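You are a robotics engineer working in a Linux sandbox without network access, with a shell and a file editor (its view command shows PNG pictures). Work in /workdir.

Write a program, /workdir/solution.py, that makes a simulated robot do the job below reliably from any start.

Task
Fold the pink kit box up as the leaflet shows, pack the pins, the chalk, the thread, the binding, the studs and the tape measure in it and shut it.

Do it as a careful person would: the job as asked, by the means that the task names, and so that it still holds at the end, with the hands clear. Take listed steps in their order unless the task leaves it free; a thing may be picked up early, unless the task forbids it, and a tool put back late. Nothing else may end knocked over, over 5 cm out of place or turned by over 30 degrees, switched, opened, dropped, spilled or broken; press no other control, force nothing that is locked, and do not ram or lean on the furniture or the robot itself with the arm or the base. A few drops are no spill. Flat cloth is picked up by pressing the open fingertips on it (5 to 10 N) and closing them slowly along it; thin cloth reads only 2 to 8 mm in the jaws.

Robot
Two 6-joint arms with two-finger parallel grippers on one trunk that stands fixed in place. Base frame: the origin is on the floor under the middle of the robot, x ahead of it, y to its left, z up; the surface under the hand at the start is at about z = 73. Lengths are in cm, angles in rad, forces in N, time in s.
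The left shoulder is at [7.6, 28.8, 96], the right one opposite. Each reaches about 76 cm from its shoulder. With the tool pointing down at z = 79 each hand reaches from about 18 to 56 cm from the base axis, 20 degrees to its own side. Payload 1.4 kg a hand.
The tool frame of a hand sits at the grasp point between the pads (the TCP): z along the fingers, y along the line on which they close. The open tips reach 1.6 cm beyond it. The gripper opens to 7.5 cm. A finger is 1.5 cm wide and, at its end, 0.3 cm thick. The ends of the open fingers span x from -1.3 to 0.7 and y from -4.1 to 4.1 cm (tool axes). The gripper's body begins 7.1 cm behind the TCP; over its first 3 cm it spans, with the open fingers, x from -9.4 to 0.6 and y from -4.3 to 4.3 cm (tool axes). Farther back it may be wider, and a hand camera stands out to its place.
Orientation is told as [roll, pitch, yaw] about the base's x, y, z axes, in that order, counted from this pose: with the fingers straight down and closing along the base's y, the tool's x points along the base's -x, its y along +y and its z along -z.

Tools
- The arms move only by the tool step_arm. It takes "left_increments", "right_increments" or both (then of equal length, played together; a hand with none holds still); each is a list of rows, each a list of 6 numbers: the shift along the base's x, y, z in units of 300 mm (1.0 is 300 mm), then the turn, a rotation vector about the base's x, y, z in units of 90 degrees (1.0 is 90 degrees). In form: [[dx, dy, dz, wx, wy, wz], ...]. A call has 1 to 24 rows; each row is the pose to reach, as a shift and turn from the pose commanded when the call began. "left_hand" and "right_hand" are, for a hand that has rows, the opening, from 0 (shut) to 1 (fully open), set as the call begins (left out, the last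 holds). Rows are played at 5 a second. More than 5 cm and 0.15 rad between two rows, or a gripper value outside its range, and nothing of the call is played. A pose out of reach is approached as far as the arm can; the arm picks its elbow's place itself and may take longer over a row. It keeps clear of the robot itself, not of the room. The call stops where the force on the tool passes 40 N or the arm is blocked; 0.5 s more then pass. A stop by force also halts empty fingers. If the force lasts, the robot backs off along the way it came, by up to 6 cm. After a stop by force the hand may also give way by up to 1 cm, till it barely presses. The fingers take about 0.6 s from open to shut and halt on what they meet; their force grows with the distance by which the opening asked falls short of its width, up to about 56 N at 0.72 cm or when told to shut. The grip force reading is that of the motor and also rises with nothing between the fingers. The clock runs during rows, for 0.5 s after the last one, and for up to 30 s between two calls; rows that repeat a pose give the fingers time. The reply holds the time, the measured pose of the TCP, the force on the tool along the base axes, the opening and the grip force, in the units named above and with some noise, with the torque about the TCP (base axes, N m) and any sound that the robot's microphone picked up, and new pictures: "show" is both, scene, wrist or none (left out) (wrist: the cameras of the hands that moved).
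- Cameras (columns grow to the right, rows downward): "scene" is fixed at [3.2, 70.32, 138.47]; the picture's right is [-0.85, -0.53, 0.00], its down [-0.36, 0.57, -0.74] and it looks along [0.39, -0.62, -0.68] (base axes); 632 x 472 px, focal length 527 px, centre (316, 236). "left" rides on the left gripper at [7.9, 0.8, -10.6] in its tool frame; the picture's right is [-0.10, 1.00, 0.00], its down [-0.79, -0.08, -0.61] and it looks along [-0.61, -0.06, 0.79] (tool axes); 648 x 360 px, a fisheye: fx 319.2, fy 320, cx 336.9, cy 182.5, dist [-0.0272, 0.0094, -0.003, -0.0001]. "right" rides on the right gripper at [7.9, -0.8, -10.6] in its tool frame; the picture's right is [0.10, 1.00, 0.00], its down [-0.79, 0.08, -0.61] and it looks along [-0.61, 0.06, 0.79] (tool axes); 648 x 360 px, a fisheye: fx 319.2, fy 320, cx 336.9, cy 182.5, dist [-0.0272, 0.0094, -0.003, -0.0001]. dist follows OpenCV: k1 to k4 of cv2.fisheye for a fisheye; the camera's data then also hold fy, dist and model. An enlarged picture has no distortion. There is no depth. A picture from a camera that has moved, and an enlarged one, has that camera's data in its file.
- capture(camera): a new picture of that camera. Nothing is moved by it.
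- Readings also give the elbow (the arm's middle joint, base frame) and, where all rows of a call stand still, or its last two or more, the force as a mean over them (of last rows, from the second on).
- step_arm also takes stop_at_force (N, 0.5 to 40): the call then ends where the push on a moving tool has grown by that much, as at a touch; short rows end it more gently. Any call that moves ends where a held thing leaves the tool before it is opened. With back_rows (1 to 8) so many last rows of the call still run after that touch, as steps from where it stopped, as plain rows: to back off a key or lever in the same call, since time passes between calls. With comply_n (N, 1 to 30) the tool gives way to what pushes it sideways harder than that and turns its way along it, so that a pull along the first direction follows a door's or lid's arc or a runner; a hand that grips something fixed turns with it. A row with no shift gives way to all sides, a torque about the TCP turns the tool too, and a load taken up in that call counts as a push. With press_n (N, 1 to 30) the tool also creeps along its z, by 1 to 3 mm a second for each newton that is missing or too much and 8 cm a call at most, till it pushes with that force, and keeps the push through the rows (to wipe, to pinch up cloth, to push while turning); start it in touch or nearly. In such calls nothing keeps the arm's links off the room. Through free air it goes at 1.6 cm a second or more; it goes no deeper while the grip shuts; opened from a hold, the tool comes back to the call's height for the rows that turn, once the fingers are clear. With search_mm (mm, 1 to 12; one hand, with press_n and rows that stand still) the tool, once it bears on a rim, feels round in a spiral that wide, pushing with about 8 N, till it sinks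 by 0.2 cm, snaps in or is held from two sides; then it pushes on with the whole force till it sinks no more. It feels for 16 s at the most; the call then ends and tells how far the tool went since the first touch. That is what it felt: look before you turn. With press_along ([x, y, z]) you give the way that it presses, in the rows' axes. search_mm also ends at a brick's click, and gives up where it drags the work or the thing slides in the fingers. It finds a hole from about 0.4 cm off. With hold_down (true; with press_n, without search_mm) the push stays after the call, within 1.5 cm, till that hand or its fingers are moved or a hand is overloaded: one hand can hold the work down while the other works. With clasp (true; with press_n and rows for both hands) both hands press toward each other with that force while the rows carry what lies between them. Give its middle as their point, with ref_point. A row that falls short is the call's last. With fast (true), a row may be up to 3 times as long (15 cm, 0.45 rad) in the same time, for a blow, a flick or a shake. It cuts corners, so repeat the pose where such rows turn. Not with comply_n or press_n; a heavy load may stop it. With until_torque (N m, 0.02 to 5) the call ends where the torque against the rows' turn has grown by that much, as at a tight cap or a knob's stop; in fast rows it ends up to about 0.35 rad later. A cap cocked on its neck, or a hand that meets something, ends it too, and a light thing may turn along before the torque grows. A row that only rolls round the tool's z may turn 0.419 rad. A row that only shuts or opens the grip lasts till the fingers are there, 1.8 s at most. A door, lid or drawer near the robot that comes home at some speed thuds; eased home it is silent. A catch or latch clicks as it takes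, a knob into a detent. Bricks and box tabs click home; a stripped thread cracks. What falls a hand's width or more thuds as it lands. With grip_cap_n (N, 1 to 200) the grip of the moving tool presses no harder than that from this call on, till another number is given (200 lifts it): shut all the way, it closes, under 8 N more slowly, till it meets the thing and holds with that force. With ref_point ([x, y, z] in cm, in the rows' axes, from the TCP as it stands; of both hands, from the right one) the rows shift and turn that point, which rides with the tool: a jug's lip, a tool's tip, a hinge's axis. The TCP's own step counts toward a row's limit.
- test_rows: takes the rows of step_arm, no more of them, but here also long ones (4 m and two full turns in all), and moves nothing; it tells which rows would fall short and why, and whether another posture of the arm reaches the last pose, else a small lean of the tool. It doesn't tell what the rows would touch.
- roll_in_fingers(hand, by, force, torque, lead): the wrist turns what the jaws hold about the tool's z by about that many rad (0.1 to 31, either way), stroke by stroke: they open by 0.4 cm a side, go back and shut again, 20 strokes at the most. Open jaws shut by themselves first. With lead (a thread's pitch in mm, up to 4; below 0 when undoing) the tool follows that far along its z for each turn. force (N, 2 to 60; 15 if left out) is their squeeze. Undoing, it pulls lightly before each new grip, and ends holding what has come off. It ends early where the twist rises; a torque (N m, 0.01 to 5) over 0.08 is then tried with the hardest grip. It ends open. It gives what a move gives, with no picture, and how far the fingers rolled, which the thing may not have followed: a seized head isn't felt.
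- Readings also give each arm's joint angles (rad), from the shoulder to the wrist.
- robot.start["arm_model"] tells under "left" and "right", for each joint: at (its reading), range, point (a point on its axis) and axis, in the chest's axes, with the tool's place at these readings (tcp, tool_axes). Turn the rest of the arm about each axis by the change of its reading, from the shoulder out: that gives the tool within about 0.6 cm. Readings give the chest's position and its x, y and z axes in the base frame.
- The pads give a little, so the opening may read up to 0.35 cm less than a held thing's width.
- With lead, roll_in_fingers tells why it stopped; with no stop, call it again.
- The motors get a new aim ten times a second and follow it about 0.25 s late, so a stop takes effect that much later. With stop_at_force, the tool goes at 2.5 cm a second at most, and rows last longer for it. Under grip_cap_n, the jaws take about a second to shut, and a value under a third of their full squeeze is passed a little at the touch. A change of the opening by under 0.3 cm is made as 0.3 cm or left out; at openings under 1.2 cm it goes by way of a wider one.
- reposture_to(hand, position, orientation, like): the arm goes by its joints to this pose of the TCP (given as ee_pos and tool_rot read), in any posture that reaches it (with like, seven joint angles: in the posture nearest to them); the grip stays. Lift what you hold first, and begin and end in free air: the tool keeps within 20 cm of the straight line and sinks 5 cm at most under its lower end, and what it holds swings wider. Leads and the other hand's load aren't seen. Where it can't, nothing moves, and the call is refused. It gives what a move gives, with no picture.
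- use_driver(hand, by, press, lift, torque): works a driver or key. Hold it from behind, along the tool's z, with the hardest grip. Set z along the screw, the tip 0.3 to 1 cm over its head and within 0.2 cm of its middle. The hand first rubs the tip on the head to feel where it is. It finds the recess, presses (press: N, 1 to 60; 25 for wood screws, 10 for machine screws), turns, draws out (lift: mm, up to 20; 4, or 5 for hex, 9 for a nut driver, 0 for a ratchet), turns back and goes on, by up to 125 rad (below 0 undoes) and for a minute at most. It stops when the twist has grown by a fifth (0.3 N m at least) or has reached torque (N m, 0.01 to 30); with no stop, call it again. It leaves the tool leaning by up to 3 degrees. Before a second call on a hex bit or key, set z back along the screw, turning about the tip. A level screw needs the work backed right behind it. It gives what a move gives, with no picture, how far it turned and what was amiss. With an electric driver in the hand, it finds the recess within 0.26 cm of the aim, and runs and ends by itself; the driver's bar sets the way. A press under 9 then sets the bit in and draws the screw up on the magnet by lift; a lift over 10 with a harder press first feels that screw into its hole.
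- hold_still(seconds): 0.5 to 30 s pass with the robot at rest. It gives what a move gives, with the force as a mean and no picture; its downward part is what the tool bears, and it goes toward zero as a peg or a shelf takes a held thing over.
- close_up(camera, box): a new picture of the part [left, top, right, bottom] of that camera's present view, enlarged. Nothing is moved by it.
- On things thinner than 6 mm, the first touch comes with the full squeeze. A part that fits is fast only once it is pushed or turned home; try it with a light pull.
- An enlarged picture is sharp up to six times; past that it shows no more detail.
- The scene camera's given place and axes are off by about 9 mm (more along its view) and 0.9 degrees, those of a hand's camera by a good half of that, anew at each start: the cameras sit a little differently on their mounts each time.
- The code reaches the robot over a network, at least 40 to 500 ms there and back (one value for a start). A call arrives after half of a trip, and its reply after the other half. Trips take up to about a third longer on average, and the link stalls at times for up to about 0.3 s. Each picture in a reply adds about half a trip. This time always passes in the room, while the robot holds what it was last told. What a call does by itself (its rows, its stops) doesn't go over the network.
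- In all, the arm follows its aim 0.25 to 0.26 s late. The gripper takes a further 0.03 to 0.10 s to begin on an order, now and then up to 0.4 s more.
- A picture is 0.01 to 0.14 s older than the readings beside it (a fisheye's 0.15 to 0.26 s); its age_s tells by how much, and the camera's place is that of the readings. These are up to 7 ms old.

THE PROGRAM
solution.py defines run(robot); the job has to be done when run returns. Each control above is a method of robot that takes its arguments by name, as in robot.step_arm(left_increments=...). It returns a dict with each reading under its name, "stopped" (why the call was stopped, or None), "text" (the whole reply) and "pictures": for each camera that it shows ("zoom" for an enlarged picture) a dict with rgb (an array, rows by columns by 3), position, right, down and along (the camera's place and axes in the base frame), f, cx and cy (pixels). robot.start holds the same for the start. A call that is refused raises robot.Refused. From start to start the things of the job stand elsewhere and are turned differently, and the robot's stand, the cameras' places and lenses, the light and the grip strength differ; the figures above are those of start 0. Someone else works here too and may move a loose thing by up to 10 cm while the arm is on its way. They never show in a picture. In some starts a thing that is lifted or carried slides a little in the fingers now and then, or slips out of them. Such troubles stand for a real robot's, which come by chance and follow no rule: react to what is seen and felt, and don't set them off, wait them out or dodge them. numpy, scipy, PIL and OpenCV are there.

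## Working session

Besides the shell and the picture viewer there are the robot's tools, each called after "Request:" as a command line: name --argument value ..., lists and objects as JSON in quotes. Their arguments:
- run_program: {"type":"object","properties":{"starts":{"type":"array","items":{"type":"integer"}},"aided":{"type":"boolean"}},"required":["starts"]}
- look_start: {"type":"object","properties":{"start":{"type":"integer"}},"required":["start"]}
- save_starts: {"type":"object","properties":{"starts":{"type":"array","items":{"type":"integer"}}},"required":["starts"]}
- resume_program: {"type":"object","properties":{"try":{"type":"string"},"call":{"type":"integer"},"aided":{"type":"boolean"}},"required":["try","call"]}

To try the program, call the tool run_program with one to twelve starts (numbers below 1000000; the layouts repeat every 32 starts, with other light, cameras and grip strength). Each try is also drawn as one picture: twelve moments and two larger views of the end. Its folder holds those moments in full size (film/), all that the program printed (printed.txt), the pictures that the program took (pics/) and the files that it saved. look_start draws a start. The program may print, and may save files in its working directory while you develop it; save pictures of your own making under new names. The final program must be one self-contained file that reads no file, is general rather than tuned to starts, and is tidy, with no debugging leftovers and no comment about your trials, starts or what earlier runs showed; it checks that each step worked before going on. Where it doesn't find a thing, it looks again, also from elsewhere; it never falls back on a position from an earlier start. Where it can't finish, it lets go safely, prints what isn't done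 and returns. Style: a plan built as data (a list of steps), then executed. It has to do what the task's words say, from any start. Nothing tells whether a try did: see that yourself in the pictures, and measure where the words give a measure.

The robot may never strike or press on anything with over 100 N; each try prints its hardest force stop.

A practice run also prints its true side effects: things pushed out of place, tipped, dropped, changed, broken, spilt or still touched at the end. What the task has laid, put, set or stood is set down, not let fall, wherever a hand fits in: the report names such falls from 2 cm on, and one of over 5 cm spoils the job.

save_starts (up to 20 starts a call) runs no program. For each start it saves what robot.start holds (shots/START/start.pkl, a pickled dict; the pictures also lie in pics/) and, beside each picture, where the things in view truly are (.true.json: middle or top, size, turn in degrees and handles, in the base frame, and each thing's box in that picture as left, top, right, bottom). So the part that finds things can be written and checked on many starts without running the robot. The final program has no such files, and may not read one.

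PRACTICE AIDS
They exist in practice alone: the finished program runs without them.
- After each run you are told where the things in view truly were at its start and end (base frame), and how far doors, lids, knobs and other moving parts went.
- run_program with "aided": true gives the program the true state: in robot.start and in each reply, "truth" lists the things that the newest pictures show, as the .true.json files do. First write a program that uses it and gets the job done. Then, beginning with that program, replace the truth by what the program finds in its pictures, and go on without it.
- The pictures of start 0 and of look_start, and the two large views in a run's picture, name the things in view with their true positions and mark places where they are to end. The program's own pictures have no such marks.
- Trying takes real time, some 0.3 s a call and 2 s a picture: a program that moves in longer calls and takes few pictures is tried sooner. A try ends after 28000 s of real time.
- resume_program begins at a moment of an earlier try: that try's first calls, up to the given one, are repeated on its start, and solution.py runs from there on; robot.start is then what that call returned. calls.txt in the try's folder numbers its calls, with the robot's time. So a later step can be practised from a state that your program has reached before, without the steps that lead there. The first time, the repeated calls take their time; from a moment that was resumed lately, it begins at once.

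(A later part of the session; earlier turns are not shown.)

Request:
run_program --starts '[55,56,57,58,59,60,61,62,63,64,65]' --aided true

```text
start 55: the program ran to its end; ended at 1917 s after 805 calls; force stops 0; side effects: none; picture: runs/098_start55/film.png
truly, at the start (base frame, cm): pink kit box middle [37.2, 20.1, 73.1], turned -67.0 degrees; pins middle [42.0, -29.5, 74.8], turned -153.0 degrees; pink kit box inside top [37.3, 20.2, 73.3], turned -67.0 degrees; chalk middle [29.7, -24.9, 74.7], turned -163.0 degrees; thread middle [35.1, -12.9, 74.8], turned -149.0 degrees; binding middle [26.3, -16.6, 74.8], turned -160.0 degrees; studs middle [33.2, -33.2, 74.8], turned -157.0 degrees; tape measure middle [38.4, -21.3, 74.8], turned -157.0 degrees; pink kit box right front ear middle [32.4, 3.9, 73.1], turned to -0.0 degrees (shut 90.0, open 0.0); pink kit box inner wall middle [22.4, 13.8, 73.1], turned to -0.0 degrees (shut 90.0, open 0.0); pink kit box wall top middle [24.9, 14.9, 73.1], turned to -0.0 degrees (shut 90.0, open 0.0); pink kit box front wall middle [27.4, 16.0, 73.1], turned to -0.0 degrees (shut 90.0, open 0.0); pink kit box right side middle [42.3, 8.1, 73.1], turned to 0.0 degrees (shut 90.0, open 0.0); small work board middle [34.2, -23.0, 73.4], turned -157.0 degrees; pink kit box left front ear middle [22.2, 27.9, 73.1], turned to -0.0 degrees (shut 90.0, open 0.0); pink kit box right back ear middle [51.9, 12.2, 73.1], turned to 0.0 degrees (shut 90.0, open 0.0)
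truly, at the end (base frame, cm): pink kit box middle [38.8, 10.1, 73.1], turned 12.0 degrees; pink kit box back wall middle [37.0, 18.2, 75.6], turned to 87.4 degrees (shut 90.0, open 0.0); small work board middle [34.2, -23.0, 73.4], turned -157.0 degrees; pink kit box lid middle [38.6, 10.8, 77.8], turned to 93.3 degrees (shut 90.0, open 0.0); pink kit box left back ear middle [29.3, 16.1, 75.6], turned to 89.4 degrees (shut 90.0, open 0.0); pink kit box right side middle [49.2, 12.4, 75.6], turned to 89.3 degrees (shut 90.0, open 0.0); pink kit box left lid wing middle [28.8, 8.4, 76.0], turned to 92.6 degrees (shut 90.0, open 0.0); pink kit box wall top middle [40.4, 2.4, 78.0], turned to 82.3 degrees (shut 90.0, open 0.0); pink kit box left side middle [28.3, 7.8, 75.6], turned to 89.5 degrees (shut 90.0, open 0.0); pink kit box lid flap middle [40.3, 3.2, 75.8], turned to 86.4 degrees (shut 90.0, open 0.0); pink kit box inner wall middle [40.4, 2.8, 75.7], turned to 96.8 degrees (shut 90.0, open 0.0); pink kit box front wall middle [40.5, 2.1, 75.6], turned to 89.4 degrees (shut 90.0, open 0.0)
truly, parts that move: pink kit box right front ear turns from 90 (shut) to 0 (open) degrees: -0 at the start, -19.9 to 154.5 on the way, 89.6 at the end; pink kit box inner wall turns from 90 (shut) to 0 (open) degrees: -0 at the start, -0.1 to 127.7 on the way, 96.8 at the end; pink kit box wall top turns from 90 (shut) to 0 (open) degrees: -0 at the start, -1.3 to 84.7 on the way, 82.3 at the end; pink kit box front wall turns from 90 (shut) to 0 (open) degrees: -0 at the start, -0.2 to 90.6 on the way, 89.4 at the end; pink kit box right side turns from 90 (shut) to 0 (open) degrees: 0 at the start, 0 to 144.7 on the way, 89.3 at the end; pink kit box left front ear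 turns from 90 (shut) to 0 (open) degrees: -0 at the start, -14.7 to 146.6 on the way, 89.6 at the end; pink kit box right back ear turns from 90 (shut) to 0 (open) degrees: 0 at the start, -20.2 to 154.6 on the way, 89.5 at the end; pink kit box left back ear turns from 90 (shut) to 0 (open) degrees: 0 at the start, -15 to 147.5 on the way, 89.4 at the end
While packing the chalk: the chalk lay elsewhere
The box is folded, packed and shut.
cpu 140

start 56: the program ran to its end; ended at 1555 s after 655 calls; force stops 1, the hardest at 40 N; side effects: none; picture: runs/098_start56/film.png
truly, at the start (base frame, cm): pink kit box middle [45.9, 25.7, 73.1], turned -22.0 degrees; pins middle [39.6, -14.9, 74.8], turned 17.0 degrees; pink kit box inside top [46.0, 25.9, 73.3], turned -22.0 degrees; chalk middle [51.0, -21.5, 74.7], turned 7.0 degrees; thread middle [43.6, -32.4, 74.8], turned 21.0 degrees; binding middle [53.0, -30.3, 74.8], turned 10.0 degrees; studs middle [49.0, -12.8, 74.8], turned 13.0 degrees; tape measure middle [41.8, -23.6, 74.8], turned 13.0 degrees; small work board middle [46.3, -22.6, 73.4], turned 13.0 degrees; pink kit box inner wall middle [40.0, 10.8, 73.1], turned to -0.0 degrees (shut 90.0, open 0.0); pink kit box left front ear middle [29.8, 20.5, 73.1], turned to -0.0 degrees (shut 90.0, open 0.0); pink kit box wall top middle [41.0, 13.3, 73.1], turned to -0.0 degrees (shut 90.0, open 0.0); pink kit box front wall middle [42.0, 15.9, 73.1], turned to -0.0 degrees (shut 90.0, open 0.0); pink kit box left side middle [33.7, 30.5, 73.1], turned to 0.0 degrees (shut 90.0, open 0.0); pink kit box right front ear middle [54.1, 10.9, 73.1], turned to -0.0 degrees (shut 90.0, open 0.0); pink kit box right side middle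 [58.0, 20.9, 73.1], turned to 0.0 degrees (shut 90.0, open 0.0)
truly, at the end (base frame, cm): pink kit box middle [38.3, 9.0, 73.1], turned 10.0 degrees; pink kit box inside top [38.3, 9.1, 73.3], turned 10.0 degrees; pink kit box back wall middle [36.9, 17.1, 75.6], turned to 87.5 degrees (shut 90.0, open 0.0); small work board middle [46.3, -22.6, 73.4], turned 13.0 degrees; pink kit box lid middle [38.2, 9.7, 77.7], turned to 94.0 degrees (shut 90.0, open 0.0); pink kit box left back ear middle [29.2, 15.4, 75.6], turned to 89.4 degrees (shut 90.0, open 0.0); pink kit box right lid wing middle [48.2, 11.1, 75.9], turned to 92.1 degrees (shut 90.0, open 0.0); pink kit box right side middle [48.8, 10.7, 75.6], turned to 89.5 degrees (shut 90.0, open 0.0); pink kit box left lid wing middle [28.2, 7.7, 75.9], turned to 91.8 degrees (shut 90.0, open 0.0); pink kit box wall top middle [39.6, 1.2, 78.0], turned to 80.1 degrees (shut 90.0, open 0.0); pink kit box left side middle [27.8, 7.2, 75.6], turned to 89.7 degrees (shut 90.0, open 0.0); pink kit box lid flap middle [39.5, 2.0, 75.6], turned to 85.7 degrees (shut 90.0, open 0.0); pink kit box inner wall middle [39.6, 1.6, 75.7], turned to 98.9 degrees (shut 90.0, open 0.0); pink kit box front wall middle [39.7, 0.9, 75.6], turned to 89.5 degrees (shut 90.0, open 0.0)
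truly, parts that move: pink kit box inner wall turns from 90 (shut) to 0 (open) degrees: -0 at the start, -0.1 to 128.1 on the way, 98.9 at the end; pink kit box left front ear turns from 90 (shut) to 0 (open) degrees: -0 at the start, -17.7 to 147.4 on the way, 89.6 at the end; pink kit box wall top turns from 90 (shut) to 0 (open) degrees: -0 at the start, -1 to 81.6 on the way, 80.1 at the end; pink kit box front wall turns from 90 (shut) to 0 (open) degrees: -0 at the start, -0.4 to 90.6 on the way, 89.5 at the end; pink kit box left side turns from 90 (shut) to 0 (open) degrees: 0 at the start, 0 to 143.8 on the way, 89.7 at the end; pink kit box right front ear turns from 90 (shut) to 0 (open) degrees: -0 at the start, -17.7 to 154.2 on the way, 89.6 at the end; pink kit box right side turns from 90 (shut) to 0 (open) degrees: 0 at the start, 0 to 143.9 on the way, 89.5 at the end; pink kit box back wall turns from 90 (shut) to 0 (open) degrees: -0 at the start, -1.9 to 90.5 on the way, 87.5 at the end
The box is folded, packed and shut.
cpu 104

start 57: the program ran to its end; ended at 1486 s after 636 calls; force stops 0; side effects: none; picture: runs/098_start57/film.png
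truly, at the start (base frame, cm): pink kit box middle [48.5, 24.7, 73.1], turned 155.0 degrees; pins middle [53.0, -18.1, 74.8], turned -58.0 degrees; pink kit box inside top [48.5, 24.5, 73.3], turned 155.0 degrees; chalk middle [49.6, -30.8, 74.7], turned -68.0 degrees; thread middle [37.1, -26.6, 74.8], turned -54.0 degrees; binding middle [41.6, -35.1, 74.8], turned -65.0 degrees; studs middle [57.5, -26.6, 74.8], turned -62.0 degrees; tape measure middle [45.1, -22.5, 74.8], turned -62.0 degrees; pink kit box right lid wing middle [28.8, 10.8, 73.1], turned to 0.0 degrees (shut 90.0, open 0.0); pink kit box lid middle [39.9, 6.0, 73.1], turned to 0.0 degrees (shut 90.0, open 0.0); pink kit box lid flap middle [35.8, -2.7, 73.1], turned to 0.0 degrees (shut 90.0, open 0.0); pink kit box right back ear middle [32.3, 20.6, 73.1], turned to 0.0 degrees (shut 90.0, open 0.0); pink kit box back wall middle [44.1, 15.1, 73.1], turned to -0.0 degrees (shut 90.0, open 0.0); small work board middle [47.3, -26.6, 73.4], turned -62.0 degrees; pink kit box left lid wing middle [50.7, 0.6, 73.1], turned to 0.0 degrees (shut 90.0, open 0.0); pink kit box right side middle [36.7, 30.2, 73.1], turned to 0.0 degrees (shut 90.0, open 0.0)
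truly, at the end (base frame, cm): small work board middle [47.3, -26.6, 73.4], turned -62.0 degrees; pink kit box back wall middle [32.9, 11.7, 75.6], turned to 87.5 degrees (shut 90.0, open 0.0); pink kit box left back ear middle [24.9, 11.6, 75.6], turned to 89.7 degrees (shut 90.0, open 0.0); pink kit box lid middle [32.6, 4.2, 77.7], turned to 94.1 degrees (shut 90.0, open 0.0); pink kit box wall top middle [32.3, -4.4, 78.0], turned to 81.2 degrees (shut 90.0, open 0.0); pink kit box right lid wing middle [42.7, 3.6, 75.9], turned to 92.1 degrees (shut 90.0, open 0.0); pink kit box right side middle [43.2, 3.1, 75.6], turned to 89.6 degrees (shut 90.0, open 0.0); pink kit box front wall middle [32.3, -4.7, 75.6], turned to 89.5 degrees (shut 90.0, open 0.0); pink kit box inner wall middle [32.3, -4.0, 75.7], turned to 97.8 degrees (shut 90.0, open 0.0); pink kit box lid flap middle [32.3, -3.6, 75.6], turned to 85.6 degrees (shut 90.0, open 0.0); pink kit box left lid wing middle [22.5, 4.2, 75.9], turned to 92.4 degrees (shut 90.0, open 0.0)
truly, parts that move: pink kit box right lid wing turns from 90 (shut) to 0 (open) degrees: 0 at the start, 0 to 156 on the way, 92.1 at the end; pink kit box lid turns from 90 (shut) to 0 (open) degrees: 0 at the start, -0.2 to 94.1 on the way, 94.1 at the end; pink kit box lid flap turns from 90 (shut) to 0 (open) degrees: 0 at the start, 0 to 101.1 on the way, 85.6 at the end; pink kit box right back ear turns from 90 (shut) to 0 (open) degrees: 0 at the start, -18.3 to 154.3 on the way, 89.4 at the end; pink kit box back wall turns from 90 (shut) to 0 (open) degrees: -0 at the start, -2.4 to 90.5 on the way, 87.5 at the end; pink kit box left lid wing turns from 90 (shut) to 0 (open) degrees: 0 at the start, 0 to 156.8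 on the way, 92.4 at the end; pink kit box right side turns from 90 (shut) to 0 (open) degrees: 0 at the start, 0 to 144 on the way, 89.6 at the end; pink kit box right front ear turns from 90 (shut) to 0 (open) degrees: -0 at the start, -18 to 154.7 on the way, 89.6 at the end
The box is folded, packed and shut.
cpu 114

start 58: the program ran to its end; ended at 1810 s after 692 calls; force stops 0; side effects: none; picture: runs/098_start58/film.png
truly, at the start (base frame, cm): pink kit box middle [38.6, 23.3, 73.1], turned 47.0 degrees; pins middle [39.6, -26.9, 74.8], turned 171.0 degrees; pink kit box inside top [38.5, 23.5, 73.3], turned 47.0 degrees; chalk middle [32.3, -16.0, 74.7], turned 161.0 degrees; thread middle [43.7, -9.4, 74.8], turned 175.0 degrees; binding middle [34.4, -7.2, 74.8], turned 164.0 degrees; studs middle [30.3, -24.7, 74.8], turned 167.0 degrees; tape measure middle [41.5, -18.1, 74.8], turned 167.0 degrees; small work board middle [37.0, -17.1, 73.4], turned 167.0 degrees; pink kit box left side middle [29.7, 13.8, 73.1], turned to 0.0 degrees (shut 90.0, open 0.0); pink kit box left front ear middle [37.5, 6.5, 73.1], turned to -0.0 degrees (shut 90.0, open 0.0); pink kit box left back ear middle [22.0, 21.1, 73.1], turned to 0.0 degrees (shut 90.0, open 0.0); pink kit box front wall middle [46.3, 16.1, 73.1], turned to -0.0 degrees (shut 90.0, open 0.0); pink kit box wall top middle [48.3, 14.2, 73.1], turned to -0.0 degrees (shut 90.0, open 0.0); pink kit box inner wall middle [50.3, 12.4, 73.1], turned to -0.0 degrees (shut 90.0, open 0.0); pink kit box back wall middle [30.9, 30.6, 73.1], turned to -0.0 degrees (shut 90.0, open 0.0)
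truly, at the end (base frame, cm): pink kit box middle [35.6, 14.0, 73.1], turned 16.0 degrees; pink kit box back wall middle [33.3, 21.9, 75.6], turned to 87.5 degrees (shut 90.0, open 0.0); pink kit box lid middle [35.4, 14.7, 77.8], turned to 93.7 degrees (shut 90.0, open 0.0); pink kit box right lid wing middle [45.2, 17.1, 75.9], turned to 92.8 degrees (shut 90.0, open 0.0); pink kit box right side middle [45.8, 16.8, 75.6], turned to 89.4 degrees (shut 90.0, open 0.0); small work board middle [37.0, -17.1, 73.4], turned 167.0 degrees; pink kit box left back ear middle [25.8, 19.4, 75.6], turned to 89.4 degrees (shut 90.0, open 0.0); pink kit box wall top middle [37.7, 6.4, 78.0], turned to 80.4 degrees (shut 90.0, open 0.0); pink kit box lid flap middle [37.4, 7.2, 75.7], turned to 86.0 degrees (shut 90.0, open 0.0); pink kit box left lid wing middle [25.7, 11.7, 75.9], turned to 92.4 degrees (shut 90.0, open 0.0); pink kit box inner wall middle [37.6, 6.8, 75.7], turned to 98.6 degrees (shut 90.0, open 0.0); pink kit box front wall middle [37.8, 6.1, 75.6], turned to 89.5 degrees (shut 90.0, open 0.0); pink kit box left side middle [25.3, 11.1, 75.6], turned to 89.4 degrees (shut 90.0, open 0.0)
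truly, parts that move: pink kit box left side turns from 90 (shut) to 0 (open) degrees: 0 at the start, 0 to 143.8 on the way, 89.4 at the end; pink kit box left front ear turns from 90 (shut) to 0 (open) degrees: -0 at the start, -17.6 to 148.1 on the way, 89.6 at the end; pink kit box left back ear turns from 90 (shut) to 0 (open) degrees: 0 at the start, -18 to 147.6 on the way, 89.4 at the end; pink kit box front wall turns from 90 (shut) to 0 (open) degrees: -0 at the start, -0.2 to 90.7 on the way, 89.5 at the end; pink kit box wall top turns from 90 (shut) to 0 (open) degrees: -0 at the start, -0 to 82.2 on the way, 80.4 at the end; pink kit box inner wall turns from 90 (shut) to 0 (open) degrees: -0 at the start, -0 to 128.3 on the way, 98.6 at the end; pink kit box back wall turns from 90 (shut) to 0 (open) degrees: -0 at the start, -2 to 90.5 on the way, 87.5 at the end; pink kit box right side turns from 90 (shut) to 0 (open) degrees: 0 at the start, 0 to 145.7 on the way, 89.4 at the end
While packing the tape measure: the jaws did not close on the tape measure
While packing the tape measure: the tape measure lay elsewhere
The box is folded, packed and shut.
cpu 112

start 59: the program ran to its end; ended at 1715 s after 724 calls; force stops 0; side effects: none; picture: runs/098_start59/film.png
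truly, at the start (base frame, cm): pink kit box middle [37.6, 18.6, 73.1], turned 8.0 degrees; pins middle [59.8, -19.9, 74.8], turned -94.0 degrees; pink kit box inside top [37.6, 18.8, 73.3], turned 8.0 degrees; chalk middle [49.5, -28.1, 74.7], turned -104.0 degrees; thread middle [41.9, -17.4, 74.8], turned -90.0 degrees; binding middle [40.6, -26.9, 74.8], turned -101.0 degrees; studs middle [58.4, -29.4, 74.8], turned -98.0 degrees; tape measure middle [50.8, -18.8, 74.8], turned -98.0 degrees; pink kit box left front ear middle [26.1, 6.2, 73.1], turned to -0.0 degrees (shut 90.0, open 0.0); pink kit box wall top middle [39.4, 5.4, 73.1], turned to -0.0 degrees (shut 90.0, open 0.0); pink kit box front wall middle [39.0, 8.1, 73.1], turned to -0.0 degrees (shut 90.0, open 0.0); pink kit box inner wall middle [39.7, 2.7, 73.1], turned to -0.0 degrees (shut 90.0, open 0.0); pink kit box left side middle [24.7, 16.9, 73.1], turned to 0.0 degrees (shut 90.0, open 0.0); small work board middle [50.2, -23.4, 73.4], turned -98.0 degrees; pink kit box left back ear middle [23.3, 27.3, 73.1], turned to 0.0 degrees (shut 90.0, open 0.0); pink kit box right front ear middle [52.0, 9.7, 73.1], turned to -0.0 degrees (shut 90.0, open 0.0)
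truly, at the end (base frame, cm): pink kit box middle [31.7, 4.5, 73.1], turned -2.0 degrees; small work board middle [50.2, -23.4, 73.4], turned -98.0 degrees; pink kit box back wall middle [31.9, 12.8, 75.6], turned to 87.5 degrees (shut 90.0, open 0.0); pink kit box lid middle [31.7, 5.2, 77.7], turned to 94.0 degrees (shut 90.0, open 0.0); pink kit box left back ear middle [23.9, 12.6, 75.6], turned to 89.4 degrees (shut 90.0, open 0.0); pink kit box right lid wing middle [41.8, 4.7, 75.9], turned to 92.2 degrees (shut 90.0, open 0.0); pink kit box wall top middle [31.4, -3.3, 78.0], turned to 80.8 degrees (shut 90.0, open 0.0); pink kit box right side middle [42.3, 4.2, 75.6], turned to 89.7 degrees (shut 90.0, open 0.0); pink kit box front wall middle [31.4, -3.7, 75.6], turned to 89.5 degrees (shut 90.0, open 0.0); pink kit box inner wall middle [31.5, -3.0, 75.7], turned to 98.2 degrees (shut 90.0, open 0.0); pink kit box lid flap middle [31.5, -2.5, 75.6], turned to 85.7 degrees (shut 90.0, open 0.0); pink kit box left lid wing middle [21.6, 5.2, 75.9], turned to 92.3 degrees (shut 90.0, open 0.0); pink kit box left side middle [21.0, 4.8, 75.6], turned to 89.8 degrees (shut 90.0, open 0.0)
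truly, parts that move: pink kit box left front ear turns from 90 (shut) to 0 (open) degrees: -0 at the start, -18 to 147.5 on the way, 89.6 at the end; pink kit box wall top turns from 90 (shut) to 0 (open) degrees: -0 at the start, -0.8 to 82.4 on the way, 80.8 at the end; pink kit box front wall turns from 90 (shut) to 0 (open) degrees: -0 at the start, -0.5 to 90.6 on the way, 89.5 at the end; pink kit box inner wall turns from 90 (shut) to 0 (open) degrees: -0 at the start, -0.1 to 128.2 on the way, 98.2 at the end; pink kit box left side turns from 90 (shut) to 0 (open) degrees: 0 at the start, 0 to 144 on the way, 89.8 at the end; pink kit box left back ear turns from 90 (shut) to 0 (open) degrees: 0 at the start, -18.3 to 146.4 on the way, 89.4 at the end; pink kit box right front ear turns from 90 (shut) to 0 (open) degrees: -0 at the start, -19 to 154.8 on the way, 89.6 at the end; pink kit box back wall turns from 90 (shut) to 0 (open) degrees: -0 at the start, -1.3 to 90.5 on the way, 87.5 at the end
While folding the left side: there is no place at which it can be done
The box is folded, packed and shut.
cpu 127

start 60: the program ran to its end; ended at 1864 s after 723 calls; force stops 0; side effects: none; picture: runs/098_start60/film.png
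truly, at the start (base frame, cm): pink kit box middle [32.7, 8.0, 73.1], turned -87.0 degrees; pins middle [40.3, -15.1, 74.8], turned -32.0 degrees; pink kit box inside top [32.9, 8.1, 73.3], turned -87.0 degrees; chalk middle [42.8, -28.0, 74.7], turned -42.0 degrees; thread middle [29.7, -29.7, 74.8], turned -28.0 degrees; binding middle [37.5, -35.3, 74.8], turned -39.0 degrees; studs middle [48.1, -20.7, 74.8], turned -36.0 degrees; tape measure middle [35.2, -22.5, 74.8], turned -36.0 degrees; pink kit box front wall middle [22.2, 7.4, 73.1], turned to -0.0 degrees (shut 90.0, open 0.0); pink kit box wall top middle [19.4, 7.3, 73.1], turned to -0.0 degrees (shut 90.0, open 0.0); small work board middle [38.9, -25.2, 73.4], turned -36.0 degrees; pink kit box right front ear middle [22.8, -5.6, 73.1], turned to -0.0 degrees (shut 90.0, open 0.0); pink kit box right side middle [33.5, -5.0, 73.1], turned to 0.0 degrees (shut 90.0, open 0.0); pink kit box inner wall middle [16.7, 7.1, 73.1], turned to -0.0 degrees (shut 90.0, open 0.0); pink kit box back wall middle [43.3, 8.7, 73.1], turned to -0.0 degrees (shut 90.0, open 0.0); pink kit box left front ear middle [21.2, 20.4, 73.1], turned to -0.0 degrees (shut 90.0, open 0.0)
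truly, at the end (base frame, cm): pink kit box middle [39.6, 8.8, 73.1], turned 8.0 degrees; pink kit box inside top [39.6, 8.9, 73.3], turned 8.0 degrees; small work board middle [38.9, -25.2, 73.4], turned -36.0 degrees; pink kit box back wall middle [38.4, 16.9, 75.6], turned to 87.5 degrees (shut 90.0, open 0.0); pink kit box lid middle [39.5, 9.5, 77.7], turned to 94.3 degrees (shut 90.0, open 0.0); pink kit box left back ear middle [30.6, 15.4, 75.6], turned to 89.4 degrees (shut 90.0, open 0.0); pink kit box right side middle [50.1, 10.3, 75.6], turned to 89.5 degrees (shut 90.0, open 0.0); pink kit box left lid wing middle [29.5, 7.7, 75.8], turned to 92.0 degrees (shut 90.0, open 0.0); pink kit box left side middle [29.0, 7.2, 75.6], turned to 89.5 degrees (shut 90.0, open 0.0); pink kit box wall top middle [40.7, 1.0, 78.0], turned to 81.1 degrees (shut 90.0, open 0.0); pink kit box inner wall middle [40.7, 1.4, 75.7], turned to 97.9 degrees (shut 90.0, open 0.0); pink kit box front wall middle [40.8, 0.7, 75.6], turned to 89.5 degrees (shut 90.0, open 0.0)
truly, parts that move: pink kit box front wall turns from 90 (shut) to 0 (open) degrees: -0 at the start, -0.2 to 90.6 on the way, 89.5 at the end; pink kit box wall top turns from 90 (shut) to 0 (open) degrees: -0 at the start, -0.4 to 84 on the way, 81.1 at the end; pink kit box right front ear turns from 90 (shut) to 0 (open) degrees: -0 at the start, -17.3 to 154.6 on the way, 89.6 at the end; pink kit box right side turns from 90 (shut) to 0 (open) degrees: 0 at the start, 0 to 143.7 on the way, 89.5 at the end; pink kit box inner wall turns from 90 (shut) to 0 (open) degrees: -0 at the start, -0 to 127.9 on the way, 97.9 at the end; pink kit box back wall turns from 90 (shut) to 0 (open) degrees: -0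 at the start, -1.2 to 90.5 on the way, 87.5 at the end; pink kit box left front ear turns from 90 (shut) to 0 (open) degrees: -0 at the start, -16.2 to 147.1 on the way, 89.6 at the end; pink kit box left back ear turns from 90 (shut) to 0 (open) degrees: 0 at the start, -16.6 to 147.2 on the way, 89.4 at the end
While packing the pins: the pins slipped out
The box is folded, packed and shut.
cpu 100

start 61: the program ran to its end; ended at 1310 s after 431 calls; force stops 0; side effects: none; picture: runs/098_start61/film.png
truly, at the start (base frame, cm): pink kit box middle [31.6, 20.5, 73.1], turned -62.0 degrees; pins middle [53.9, -11.5, 74.8], turned -88.0 degrees; pink kit box inside top [31.7, 20.6, 73.3], turned -62.0 degrees; chalk middle [44.6, -20.8, 74.7], turned -98.0 degrees; thread middle [36.0, -10.9, 74.8], turned -84.0 degrees; binding middle [35.6, -20.5, 74.8], turned -95.0 degrees; studs middle [53.6, -21.1, 74.8], turned -92.0 degrees; tape measure middle [44.9, -11.4, 74.8], turned -92.0 degrees; pink kit box right side middle [37.6, 9.0, 73.1], turned to 0.0 degrees (shut 90.0, open 0.0); pink kit box right front ear middle [28.1, 4.0, 73.1], turned to -0.0 degrees (shut 90.0, open 0.0); pink kit box front wall middle [22.2, 15.6, 73.1], turned to -0.0 degrees (shut 90.0, open 0.0); pink kit box wall top middle [19.8, 14.3, 73.1], turned to -0.0 degrees (shut 90.0, open 0.0); pink kit box inner wall middle [17.4, 13.1, 73.1], turned to -0.0 degrees (shut 90.0, open 0.0); pink kit box right back ear middle [46.9, 13.9, 73.1], turned to 0.0 degrees (shut 90.0, open 0.0); pink kit box back wall middle [40.9, 25.5, 73.1], turned to -0.0 degrees (shut 90.0, open 0.0); small work board middle [44.8, -16.0, 73.4], turned -92.0 degrees
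truly, at the end (base frame, cm): pink kit box middle [34.1, 17.5, 73.1], turned -26.0 degrees; pins middle [53.9, -11.5, 74.8], turned -88.0 degrees; pink kit box inside top [34.1, 17.7, 73.3], turned -26.0 degrees; chalk middle [44.6, -20.8, 74.7], turned -98.0 degrees; thread middle [36.0, -10.9, 74.8], turned -84.0 degrees; binding middle [35.6, -20.5, 74.8], turned -95.0 degrees; studs middle [53.6, -21.1, 74.8], turned -92.0 degrees; tape measure middle [44.9, -11.4, 74.8], turned -92.0 degrees; pink kit box right back ear middle [48.7, 22.2, 75.5], turned to -7.9 degrees (shut 90.0, open 0.0); pink kit box left back ear middle [28.1, 32.0, 75.4], turned to -7.6 degrees (shut 90.0, open 0.0); pink kit box back wall middle [38.6, 27.0, 73.2], turned to 0.0 degrees (shut 90.0, open 0.0); pink kit box lid middle [43.0, 36.1, 73.2], turned to -0.0 degrees (shut 90.0, open 0.0); pink kit box right side middle [43.8, 12.8, 75.6], turned to 86.3 degrees (shut 90.0, open 0.0); pink kit box left side middle [23.9, 22.4, 75.5], turned to 74.5 degrees (shut 90.0, open 0.0); pink kit box left lid wing middle [32.2, 41.6, 73.2], turned to 0.1 degrees (shut 90.0, open 0.0); pink kit box right lid wing middle [54.0, 31.2, 73.2], turned to 0.3 degrees (shut 90.0, open 0.0)
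truly, parts that move: pink kit box right side turns from 90 (shut) to 0 (open) degrees: 0 at the start, 0 to 144.4 on the way, 86.3 at the end; pink kit box right front ear turns from 90 (shut) to 0 (open) degrees: -0 at the start, -19.1 to 147.4 on the way, 85.7 at the end; pink kit box front wall turns from 90 (shut) to 0 (open) degrees: -0 at the start, -0.2 to 0.7 on the way, 0.2 at the end; pink kit box wall top turns from 90 (shut) to 0 (open) degrees: -0 at the start, -0.5 to 12.5 on the way, 1.2 at the end; pink kit box inner wall turns from 90 (shut) to 0 (open) degrees: -0 at the start, -0.2 to 86.9 on the way, 42.2 at the end; pink kit box right back ear turns from 90 (shut) to 0 (open) degrees: 0 at the start, -19.4 to 0.3 on the way, -7.9 at the end; pink kit box back wall turns from 90 (shut) to 0 (open) degrees: -0 at the start, -0.4 to 0.4 on the way, 0 at the end; pink kit box left back ear turns from 90 (shut) to 0 (open) degrees: 0 at the start, -19.2 to 0.1 on the way, -7.6 at the end
While turning in the right front ear: the arm fell short
While raising the front wall: there is no place at which it can be done
While raising the front wall: there is no place at which it can be done
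While raising the front wall: there is no place at which it can be done
While lifting the inner wall: there is no place at which it can be done
While raising the front wall: there is no place at which it can be done
While raising the front wall: stopped in row 17 (right hand): the arm was blocked (forearm on the other arm); the commanded pose is now the measured one
Not done: raising the front wall, locking the inner wall, turning in the left back ear, turning in the right back ear, lifting the left wing, folding the left wing, lifting the right wing, folding the right wing, lifting the lid flap, folding the lid flap, turning in the left back ear, turning in the right back ear, packing the pins, packing the chalk, packing the thread, packing the binding, packing the studs, packing the tape measure, raising the back wall, shutting the lid
cpu 94

start 62: the program ran to its end; ended at 1663 s after 668 calls; force stops 0; side effects: none; picture: runs/098_start62/film.png
truly, at the start (base frame, cm): pink kit box middle [33.2, 21.5, 73.1], turned -18.0 degrees; pins middle [38.9, -26.4, 74.8], turned 120.0 degrees; pink kit box inside top [33.2, 21.6, 73.3], turned -18.0 degrees; chalk middle [42.7, -13.8, 74.7], turned 110.0 degrees; thread middle [55.0, -18.4, 74.8], turned 124.0 degrees; binding middle [50.7, -9.8, 74.8], turned 113.0 degrees; studs middle [34.6, -17.8, 74.8], turned 116.0 degrees; tape measure middle [46.8, -22.2, 74.8], turned 116.0 degrees; pink kit box wall top middle [29.0, 8.8, 73.1], turned to -0.0 degrees (shut 90.0, open 0.0); pink kit box inner wall middle [28.2, 6.2, 73.1], turned to -0.0 degrees (shut 90.0, open 0.0); pink kit box front wall middle [29.9, 11.4, 73.1], turned to -0.0 degrees (shut 90.0, open 0.0); pink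 kit box right front ear middle [42.2, 7.2, 73.1], turned to -0.0 degrees (shut 90.0, open 0.0); pink kit box right side middle [45.6, 17.4, 73.1], turned to 0.0 degrees (shut 90.0, open 0.0); pink kit box left front ear middle [17.4, 15.3, 73.1], turned to -0.0 degrees (shut 90.0, open 0.0); pink kit box left side middle [20.7, 25.5, 73.1], turned to 0.0 degrees (shut 90.0, open 0.0); small work board middle [44.8, -18.1, 73.4], turned 116.0 degrees
truly, at the end (base frame, cm): pink kit box middle [37.7, 10.3, 73.1], turned 9.0 degrees; pink kit box back wall middle [36.3, 18.5, 75.6], turned to 87.5 degrees (shut 90.0, open 0.0); pink kit box lid middle [37.5, 11.0, 77.7], turned to 94.3 degrees (shut 90.0, open 0.0); small work board middle [44.8, -18.1, 73.4], turned 116.0 degrees; pink kit box right lid wing middle [47.6, 12.4, 75.9], turned to 92.7 degrees (shut 90.0, open 0.0); pink kit box left back ear middle [28.5, 16.8, 75.6], turned to 89.4 degrees (shut 90.0, open 0.0); pink kit box right side middle [48.2, 12.0, 75.6], turned to 89.5 degrees (shut 90.0, open 0.0); pink kit box left lid wing middle [27.6, 9.1, 75.9], turned to 92.4 degrees (shut 90.0, open 0.0); pink kit box wall top middle [38.9, 2.6, 78.0], turned to 82.5 degrees (shut 90.0, open 0.0); pink kit box left side middle [27.1, 8.6, 75.6], turned to 89.9 degrees (shut 90.0, open 0.0); pink kit box inner wall middle [38.9, 2.9, 75.7], turned to 96.5 degrees (shut 90.0, open 0.0); pink kit box front wall middle [39.0, 2.2, 75.6], turned to 89.4 degrees (shut 90.0, open 0.0)
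truly, parts that move: pink kit box wall top turns from 90 (shut) to 0 (open) degrees: -0 at the start, -0.8 to 83.7 on the way, 82.5 at the end; pink kit box inner wall turns from 90 (shut) to 0 (open) degrees: -0 at the start, -0 to 127.8 on the way, 96.5 at the end; pink kit box front wall turns from 90 (shut) to 0 (open) degrees: -0 at the start, -0.2 to 90.6 on the way, 89.4 at the end; pink kit box right front ear turns from 90 (shut) to 0 (open) degrees: -0 at the start, -18.2 to 154.9 on the way, 89.6 at the end; pink kit box right side turns from 90 (shut) to 0 (open) degrees: 0 at the start, 0 to 144.1 on the way, 89.5 at the end; pink kit box left front ear turns from 90 (shut) to 0 (open) degrees: -0 at the start, -18.4 to 147.5 on the way, 89.6 at the end; pink kit box left side turns from 90 (shut) to 0 (open) degrees: 0 at the start, 0 to 144.1 on the way, 89.9 at the end; pink kit box back wall turns from 90 (shut) to 0 (open) degrees: -0 at the start, -2.9 to 90.5 on the way, 87.5 at the end
The box is folded, packed and shut.
cpu 124

start 63: the program ran to its end; ended at 1952 s after 744 calls; force stops 1, the hardest at 40 N; side effects: none; picture: runs/098_start63/film.png
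truly, at the start (base frame, cm): pink kit box middle [34.6, 14.7, 73.1], turned -63.0 degrees; pins middle [32.1, -23.9, 74.8], turned 107.0 degrees; pink kit box inside top [34.7, 14.7, 73.3], turned -63.0 degrees; chalk middle [38.7, -12.5, 74.7], turned 97.0 degrees; thread middle [49.7, -19.8, 74.8], turned 111.0 degrees; binding middle [47.5, -10.4, 74.8], turned 100.0 degrees; studs middle [30.0, -14.5, 74.8], turned 103.0 degrees; tape measure middle [40.9, -21.6, 74.8], turned 103.0 degrees; pink kit box front wall middle [25.1, 9.9, 73.1], turned to -0.0 degrees (shut 90.0, open 0.0); pink kit box wall top middle [22.7, 8.7, 73.1], turned to -0.0 degrees (shut 90.0, open 0.0); pink kit box inner wall middle [20.3, 7.5, 73.1], turned to -0.0 degrees (shut 90.0, open 0.0); pink kit box right front ear middle [30.8, -1.8, 73.1], turned to -0.0 degrees (shut 90.0, open 0.0); small work board middle [39.8, -17.1, 73.4], turned 103.0 degrees; pink kit box right side middle [40.4, 3.0, 73.1], turned to 0.0 degrees (shut 90.0, open 0.0); pink kit box left front ear middle [19.1, 21.5, 73.1], turned to -0.0 degrees (shut 90.0, open 0.0); pink kit box left side middle [28.7, 26.3, 73.1], turned to 0.0 degrees (shut 90.0, open 0.0)
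truly, at the end (base frame, cm): pink kit box middle [36.0, 7.4, 73.1], turned 5.0 degrees; pink kit box back wall middle [35.3, 15.6, 75.6], turned to 87.4 degrees (shut 90.0, open 0.0); small work board middle [39.8, -17.1, 73.4], turned 103.0 degrees; pink kit box lid middle [36.0, 8.1, 77.8], turned to 93.4 degrees (shut 90.0, open 0.0); pink kit box left back ear middle [27.4, 14.5, 75.6], turned to 89.4 degrees (shut 90.0, open 0.0); pink kit box right lid wing middle [46.0, 8.7, 76.0], turned to 93.5 degrees (shut 90.0, open 0.0); pink kit box right side middle [46.7, 8.3, 75.6], turned to 89.4 degrees (shut 90.0, open 0.0); pink kit box wall top middle [36.7, -0.5, 78.0], turned to 82.1 degrees (shut 90.0, open 0.0); pink kit box left lid wing middle [25.9, 6.9, 76.0], turned to 92.3 degrees (shut 90.0, open 0.0); pink kit box left side middle [25.4, 6.4, 75.6], turned to 89.7 degrees (shut 90.0, open 0.0); pink kit box front wall middle [36.8, -0.8, 75.6], turned to 89.4 degrees (shut 90.0, open 0.0); pink kit box inner wall middle [36.7, -0.1, 75.7], turned to 96.9 degrees (shut 90.0, open 0.0); pink kit box lid flap middle [36.6, 0.4, 75.8], turned to 86.3 degrees (shut 90.0, open 0.0)
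truly, parts that move: pink kit box front wall turns from 90 (shut) to 0 (open) degrees: -0 at the start, -0.2 to 90.6 on the way, 89.4 at the end; pink kit box wall top turns from 90 (shut) to 0 (open) degrees: -0 at the start, -0.9 to 83.5 on the way, 82.1 at the end; pink kit box inner wall turns from 90 (shut) to 0 (open) degrees: -0 at the start, -0 to 125.9 on the way, 96.9 at the end; pink kit box right front ear turns from 90 (shut) to 0 (open) degrees: -0 at the start, -17.4 to 154.3 on the way, 89.6 at the end; pink kit box right side turns from 90 (shut) to 0 (open) degrees: 0 at the start, 0 to 143.8 on the way, 89.4 at the end; pink kit box left front ear turns from 90 (shut) to 0 (open) degrees: -0 at the start, -18.9 to 147.8 on the way, 89.6 at the end; pink kit box left side turns from 90 (shut) to 0 (open) degrees: 0 at the start, 0 to 144.3 on the way, 89.7 at the end; pink kit box left back ear turns from 90 (shut) to 0 (open) degrees: 0 at the start, -19.3 to 146.8 on the way, 89.4 at the end
While lifting the right side: stopped in row 4 (left hand): the force on the tool passed its limit at 40 N (the readings are from after the stop); the commanded pose is now the measured one
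While packing the tape measure: the tape measure slipped out
The box is folded, packed and shut.
cpu 104

start 64: the program ran to its end; ended at 1718 s after 726 calls; force stops 1, the hardest at 40 N; side effects: none; picture: runs/098_start64/film.png
truly, at the start (base frame, cm): pink kit box middle [34.5, 25.1, 73.1], turned -103.0 degrees; pins middle [51.9, -34.0, 74.8], turned -156.0 degrees; pink kit box inside top [34.7, 25.1, 73.3], turned -103.0 degrees; chalk middle [39.8, -28.7, 74.7], turned -166.0 degrees; thread middle [45.9, -17.0, 74.8], turned -152.0 degrees; binding middle [36.8, -20.2, 74.8], turned -163.0 degrees; studs middle [42.9, -37.2, 74.8], turned -160.0 degrees; tape measure middle [48.7, -25.6, 74.8], turned -160.0 degrees; pink kit box right side middle [31.7, 12.4, 73.1], turned to 0.0 degrees (shut 90.0, open 0.0); pink kit box right back ear middle [42.0, 10.1, 73.1], turned to 0.0 degrees (shut 90.0, open 0.0); pink kit box right front ear middle [21.2, 14.7, 73.1], turned to -0.0 degrees (shut 90.0, open 0.0); pink kit box right lid wing middle [52.4, 8.9, 73.1], turned to 0.0 degrees (shut 90.0, open 0.0); pink kit box back wall middle [44.9, 22.9, 73.1], turned to -0.0 degrees (shut 90.0, open 0.0); pink kit box front wall middle [24.2, 27.4, 73.1], turned to -0.0 degrees (shut 90.0, open 0.0); pink kit box wall top middle [21.5, 28.0, 73.1], turned to -0.0 degrees (shut 90.0, open 0.0); pink kit box lid middle [54.7, 20.7, 73.1], turned to 0.0 degrees (shut 90.0, open 0.0)
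truly, at the end (base frame, cm): pink kit box middle [31.8, 10.2, 73.1], turned 5.0 degrees; small work board middle [44.4, -27.1, 73.4], turned -160.0 degrees; pink kit box back wall middle [31.1, 18.5, 75.6], turned to 87.6 degrees (shut 90.0, open 0.0); pink kit box lid middle [31.7, 10.9, 77.8], turned to 93.2 degrees (shut 90.0, open 0.0); pink kit box right lid wing middle [41.9, 11.5, 76.0], turned to 91.1 degrees (shut 90.0, open 0.0); pink kit box right side middle [42.4, 11.1, 75.6], turned to 89.4 degrees (shut 90.0, open 0.0); pink kit box left back ear middle [23.2, 17.4, 75.6], turned to 89.4 degrees (shut 90.0, open 0.0); pink kit box wall top middle [32.4, 2.4, 78.0], turned to 82.0 degrees (shut 90.0, open 0.0); pink kit box left lid wing middle [21.6, 9.9, 76.0], turned to 92.9 degrees (shut 90.0, open 0.0); pink kit box lid flap middle [32.3, 3.2, 75.8], turned to 86.6 degrees (shut 90.0, open 0.0); pink kit box inner wall middle [32.3, 2.8, 75.7], turned to 97.1 degrees (shut 90.0, open 0.0); pink kit box left side middle [21.1, 9.4, 75.6], turned to 89.3 degrees (shut 90.0, open 0.0); pink kit box front wall middle [32.4, 2.1, 75.6], turned to 89.5 degrees (shut 90.0, open 0.0)
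truly, parts that move: pink kit box right side turns from 90 (shut) to 0 (open) degrees: 0 at the start, 0 to 144.1 on the way, 89.4 at the end; pink kit box right back ear turns from 90 (shut) to 0 (open) degrees: 0 at the start, -18.5 to 154.9 on the way, 89.4 at the end; pink kit box right front ear turns from 90 (shut) to 0 (open) degrees: -0 at the start, -18.2 to 154.3 on the way, 89.6 at the end; pink kit box right lid wing turns from 90 (shut) to 0 (open) degrees: 0 at the start, 0 to 154 on the way, 91.1 at the end; pink kit box back wall turns from 90 (shut) to 0 (open) degrees: -0 at the start, -2.9 to 90.5 on the way, 87.6 at the end; pink kit box front wall turns from 90 (shut) to 0 (open) degrees: -0 at the start, -0.2 to 90.7 on the way, 89.5 at the end; pink kit box wall top turns from 90 (shut) to 0 (open) degrees: -0 at the start, -1.4 to 83.2 on the way, 82 at the end; pink kit box lid turns from 90 (shut) to 0 (open) degrees: 0 at the start, -0.2 to 93.2 on the way, 93.2 at the end
While lifting the left side: stopped in row 9 (left hand): the force on the tool passed its limit at 40 N (the readings are from after the stop); the commanded pose is now the measured one
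While packing the pins: the jaws did not close on the pins
The box is folded, packed and shut.
cpu 90

start 65: the program ran to its end; ended at 2302 s after 818 calls; force stops 0; side effects: none; picture: runs/098_start65/film.png
truly, at the start (base frame, cm): pink kit box middle [35.0, 8.4, 73.1], turned -21.0 degrees; pins middle [28.5, -37.2, 74.8], turned 121.0 degrees; pink kit box inside top [35.0, 8.6, 73.3], turned -21.0 degrees; chalk middle [32.2, -24.6, 74.7], turned 111.0 degrees; thread middle [44.6, -29.1, 74.8], turned 125.0 degrees; binding middle [40.2, -20.5, 74.8], turned 114.0 degrees; studs middle [24.2, -28.7, 74.8], turned 117.0 degrees; tape measure middle [36.4, -33.0, 74.8], turned 117.0 degrees; pink kit box front wall middle [31.2, -1.4, 73.1], turned to -0.0 degrees (shut 90.0, open 0.0); pink kit box wall top middle [30.2, -4.0, 73.1], turned to -0.0 degrees (shut 90.0, open 0.0); pink kit box inner wall middle [29.2, -6.5, 73.1], turned to -0.0 degrees (shut 90.0, open 0.0); pink kit box left front ear middle [18.9, 3.1, 73.1], turned to -0.0 degrees (shut 90.0, open 0.0); small work board middle [34.4, -28.9, 73.4], turned 117.0 degrees; pink kit box left side middle [22.8, 13.1, 73.1], turned to 0.0 degrees (shut 90.0, open 0.0); pink kit box right front ear middle [43.3, -6.3, 73.1], turned to -0.0 degrees (shut 90.0, open 0.0); pink kit box right side middle [47.2, 3.8, 73.1], turned to 0.0 degrees (shut 90.0, open 0.0)
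truly, at the end (base frame, cm): pink kit box inside top [36.7, -0.5, 73.3], turned 0.0 degrees; small work board middle [34.4, -28.9, 73.4], turned 117.0 degrees; pink kit box wall top middle [36.7, -8.6, 78.0], turned to 83.5 degrees (shut 90.0, open 0.0); pink kit box front wall middle [36.7, -8.9, 75.6], turned to 89.4 degrees (shut 90.0, open 0.0); pink kit box inner wall middle [36.7, -8.2, 75.7], turned to 95.6 degrees (shut 90.0, open 0.0); pink kit box back wall middle [36.8, 7.6, 75.6], turned to 87.5 degrees (shut 90.0, open 0.0); pink kit box lid flap middle [36.7, -7.7, 75.6], turned to 85.9 degrees (shut 90.0, open 0.0); pink kit box left back ear middle [28.8, 7.2, 75.6], turned to 89.4 degrees (shut 90.0, open 0.0); pink kit box lid middle [36.8, 0.0, 77.8], turned to 93.8 degrees (shut 90.0, open 0.0); pink kit box right lid wing middle [46.9, -0.3, 75.9], turned to 92.4 degrees (shut 90.0, open 0.0); pink kit box right side middle [47.4, -0.7, 75.6], turned to 89.4 degrees (shut 90.0, open 0.0)
truly, parts that move: pink kit box front wall turns from 90 (shut) to 0 (open) degrees: -0 at the start, -0.2 to 90.6 on the way, 89.4 at the end; pink kit box wall top turns from 90 (shut) to 0 (open) degrees: -0 at the start, -1.1 to 85 on the way, 83.5 at the end; pink kit box inner wall turns from 90 (shut) to 0 (open) degrees: -0 at the start, -0.1 to 125.9 on the way, 95.6 at the end; pink kit box left front ear turns from 90 (shut) to 0 (open) degrees: -0 at the start, -17.8 to 148.1 on the way, 89.6 at the end; pink kit box left side turns from 90 (shut) to 0 (open) degrees: 0 at the start, 0 to 143.9 on the way, 89.8 at the end; pink kit box right front ear turns from 90 (shut) to 0 (open) degrees: -0 at the start, -19 to 154.4 on the way, 89.6 at the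 end; pink kit box right side turns from 90 (shut) to 0 (open) degrees: 0 at the start, 0 to 144.4 on the way, 89.4 at the end; pink kit box lid turns from 90 (shut) to 0 (open) degrees: 0 at the start, -0.2 to 93.8 on the way, 93.8 at the end
While turning in the right back ear: the arm fell short
While turning in the right back ear: the arm fell short
The box is folded, packed and shut.
cpu 153
```

```bash
cd /workdir; W=150 ./det 098_61 | awk '/== 4/{p=1} p' | head -70
```

```text
430 == 4 turning in the left front ear (1, 148) 1.1
439 see r 0.97 (33,25,-108) e[0.6 1. 1.4]
452 see l 0.77 !iw19/45 (33,25,-108) e[0.6 1. 1.3]
494 see lr 0.90 (33,25,-108) e[0.5 1.1 1.5] lfe=86/85
498 slide ('right side', 0) [32.9 24.9 -107.5] [40.9 20.9 -17.5]
510 see l 0.90 (33,25,-108) e[0.5 1. 1.3]
531 see ls 0.96 (41,21,-18) e[0.7 1.2 1.1]
536 == 5 turning in the right front ear (1, 148) 0.9
550 see r 0.99 (41,21,-18) e[0.7 1.1 1.1]
566 see l 0.72 (41,21,-18) e[0.7 1.1 1.1]
609 STOP None ['right hand out of reach, approached as far as the arm can: row 9 (row 9: the arm would meet the other arm; short by 0.6 cm and 0.0 rad
While turning in the right front ear: the arm fell short
688 see llrrs 0.88 MENDED !l10/23 (41,21,-18) e[0.7 1.1 0.9] rfe=87/86?
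696 == 6 lifting the inner wall ([-3.5, -13.6], -1, 0) 2.0
700 see l 0.88 (41,21,-18) e[0.7 1.1 0.9] rfe=87/86
722 see l 0.88 (41,21,-18) e[0.7 1.2 0.9] iw=11/10
725 == 6 lifting the inner wall ([-3.5, -13.6], -1, 0) 2.0
728 see l 0.84 (40,21,-18) e[0.6 1.1 0.9]
750 see l 0.88 (40,21,-18) e[0.5 1.2 0.8] iw=19/18
While raising the front wall: there is no place at which it can be done
826 see llrrs 0.88 !l9/24 (41,21,-18) e[0.7 1.1 0.9] iw=13/18?
829 == 6 lifting the inner wall ([-3.5, -13.6], -1, 0) 2.0
833 see l 0.84 (41,21,-18) e[0.7 1.2 0.8]
856 see l 0.89 (41,21,-18) e[0.7 1.2 0.8] iw=24/25
While raising the front wall: there is no place at which it can be done
931 see llrrs 0.87 !l10/25 (41,21,-18) e[0.7 1.1 0.8] iw=19/25?
While raising the front wall: there is no place at which it can be done
999 see llrrs 0.87 !l9/22 (41,21,-18) e[0.7 1.1 0.8]
While lifting the inner wall: there is no place at which it can be done
1065 see llrrs 0.88 !l10/23 (41,21,-18) e[0.7 1.1 0.8]
While raising the front wall: there is no place at which it can be done
1133 see llrrs 0.87 !l9/22 (41,21,-18) e[0.7 1.1 0.8]
1136 == 6 lifting the inner wall ([-3.5, -13.6], -1, 0) 2.0
1140 see l 0.89 (41,21,-18) e[0.8 1.2 0.9] iw=17/25
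1161 see l 0.83 (41,21,-18) e[0.7 1.2 1. ] iw=39/43
1164 slide ('right side', 0) [40.5 20.5 -18. ] [34.5 18.5 -24. ]
1174 see l 0.92 (41,21,-18) e[0.7 1.2 1.1]
1193 see ls 0.95 (35,18,-24) e[0.7 1.1 0.6]
1200 == 7 raising the front wall ([3.5, -13.6], -1, 0) 1.1
1214 see r 0.90 (35,18,-24) e[0.7 1.1 0.5]
1227 STOP stopped in row 17 (right hand): the arm was blocked (forearm on the other arm) ['left hand out of reach, approached as far as the arm can: r
While raising the front wall: stopped in row 17 (right hand): the arm was blocked (forearm on the other arm)
1240 STOP None ["right hand out of reach, approached as far as the arm can: row 4 (row 4: the arm would meet the robot's body; short by 0.5 cm and 0.0
1309 see llrrs 0.86 !l11/25 (35,18,-25) e[0.7 0.9 1.4] ls=75/74
Not done: raising the front wall, locking the inner wall, turning in the left back ear, turning in the right back ear, lifting the left wing, folding 
cpu 94
```

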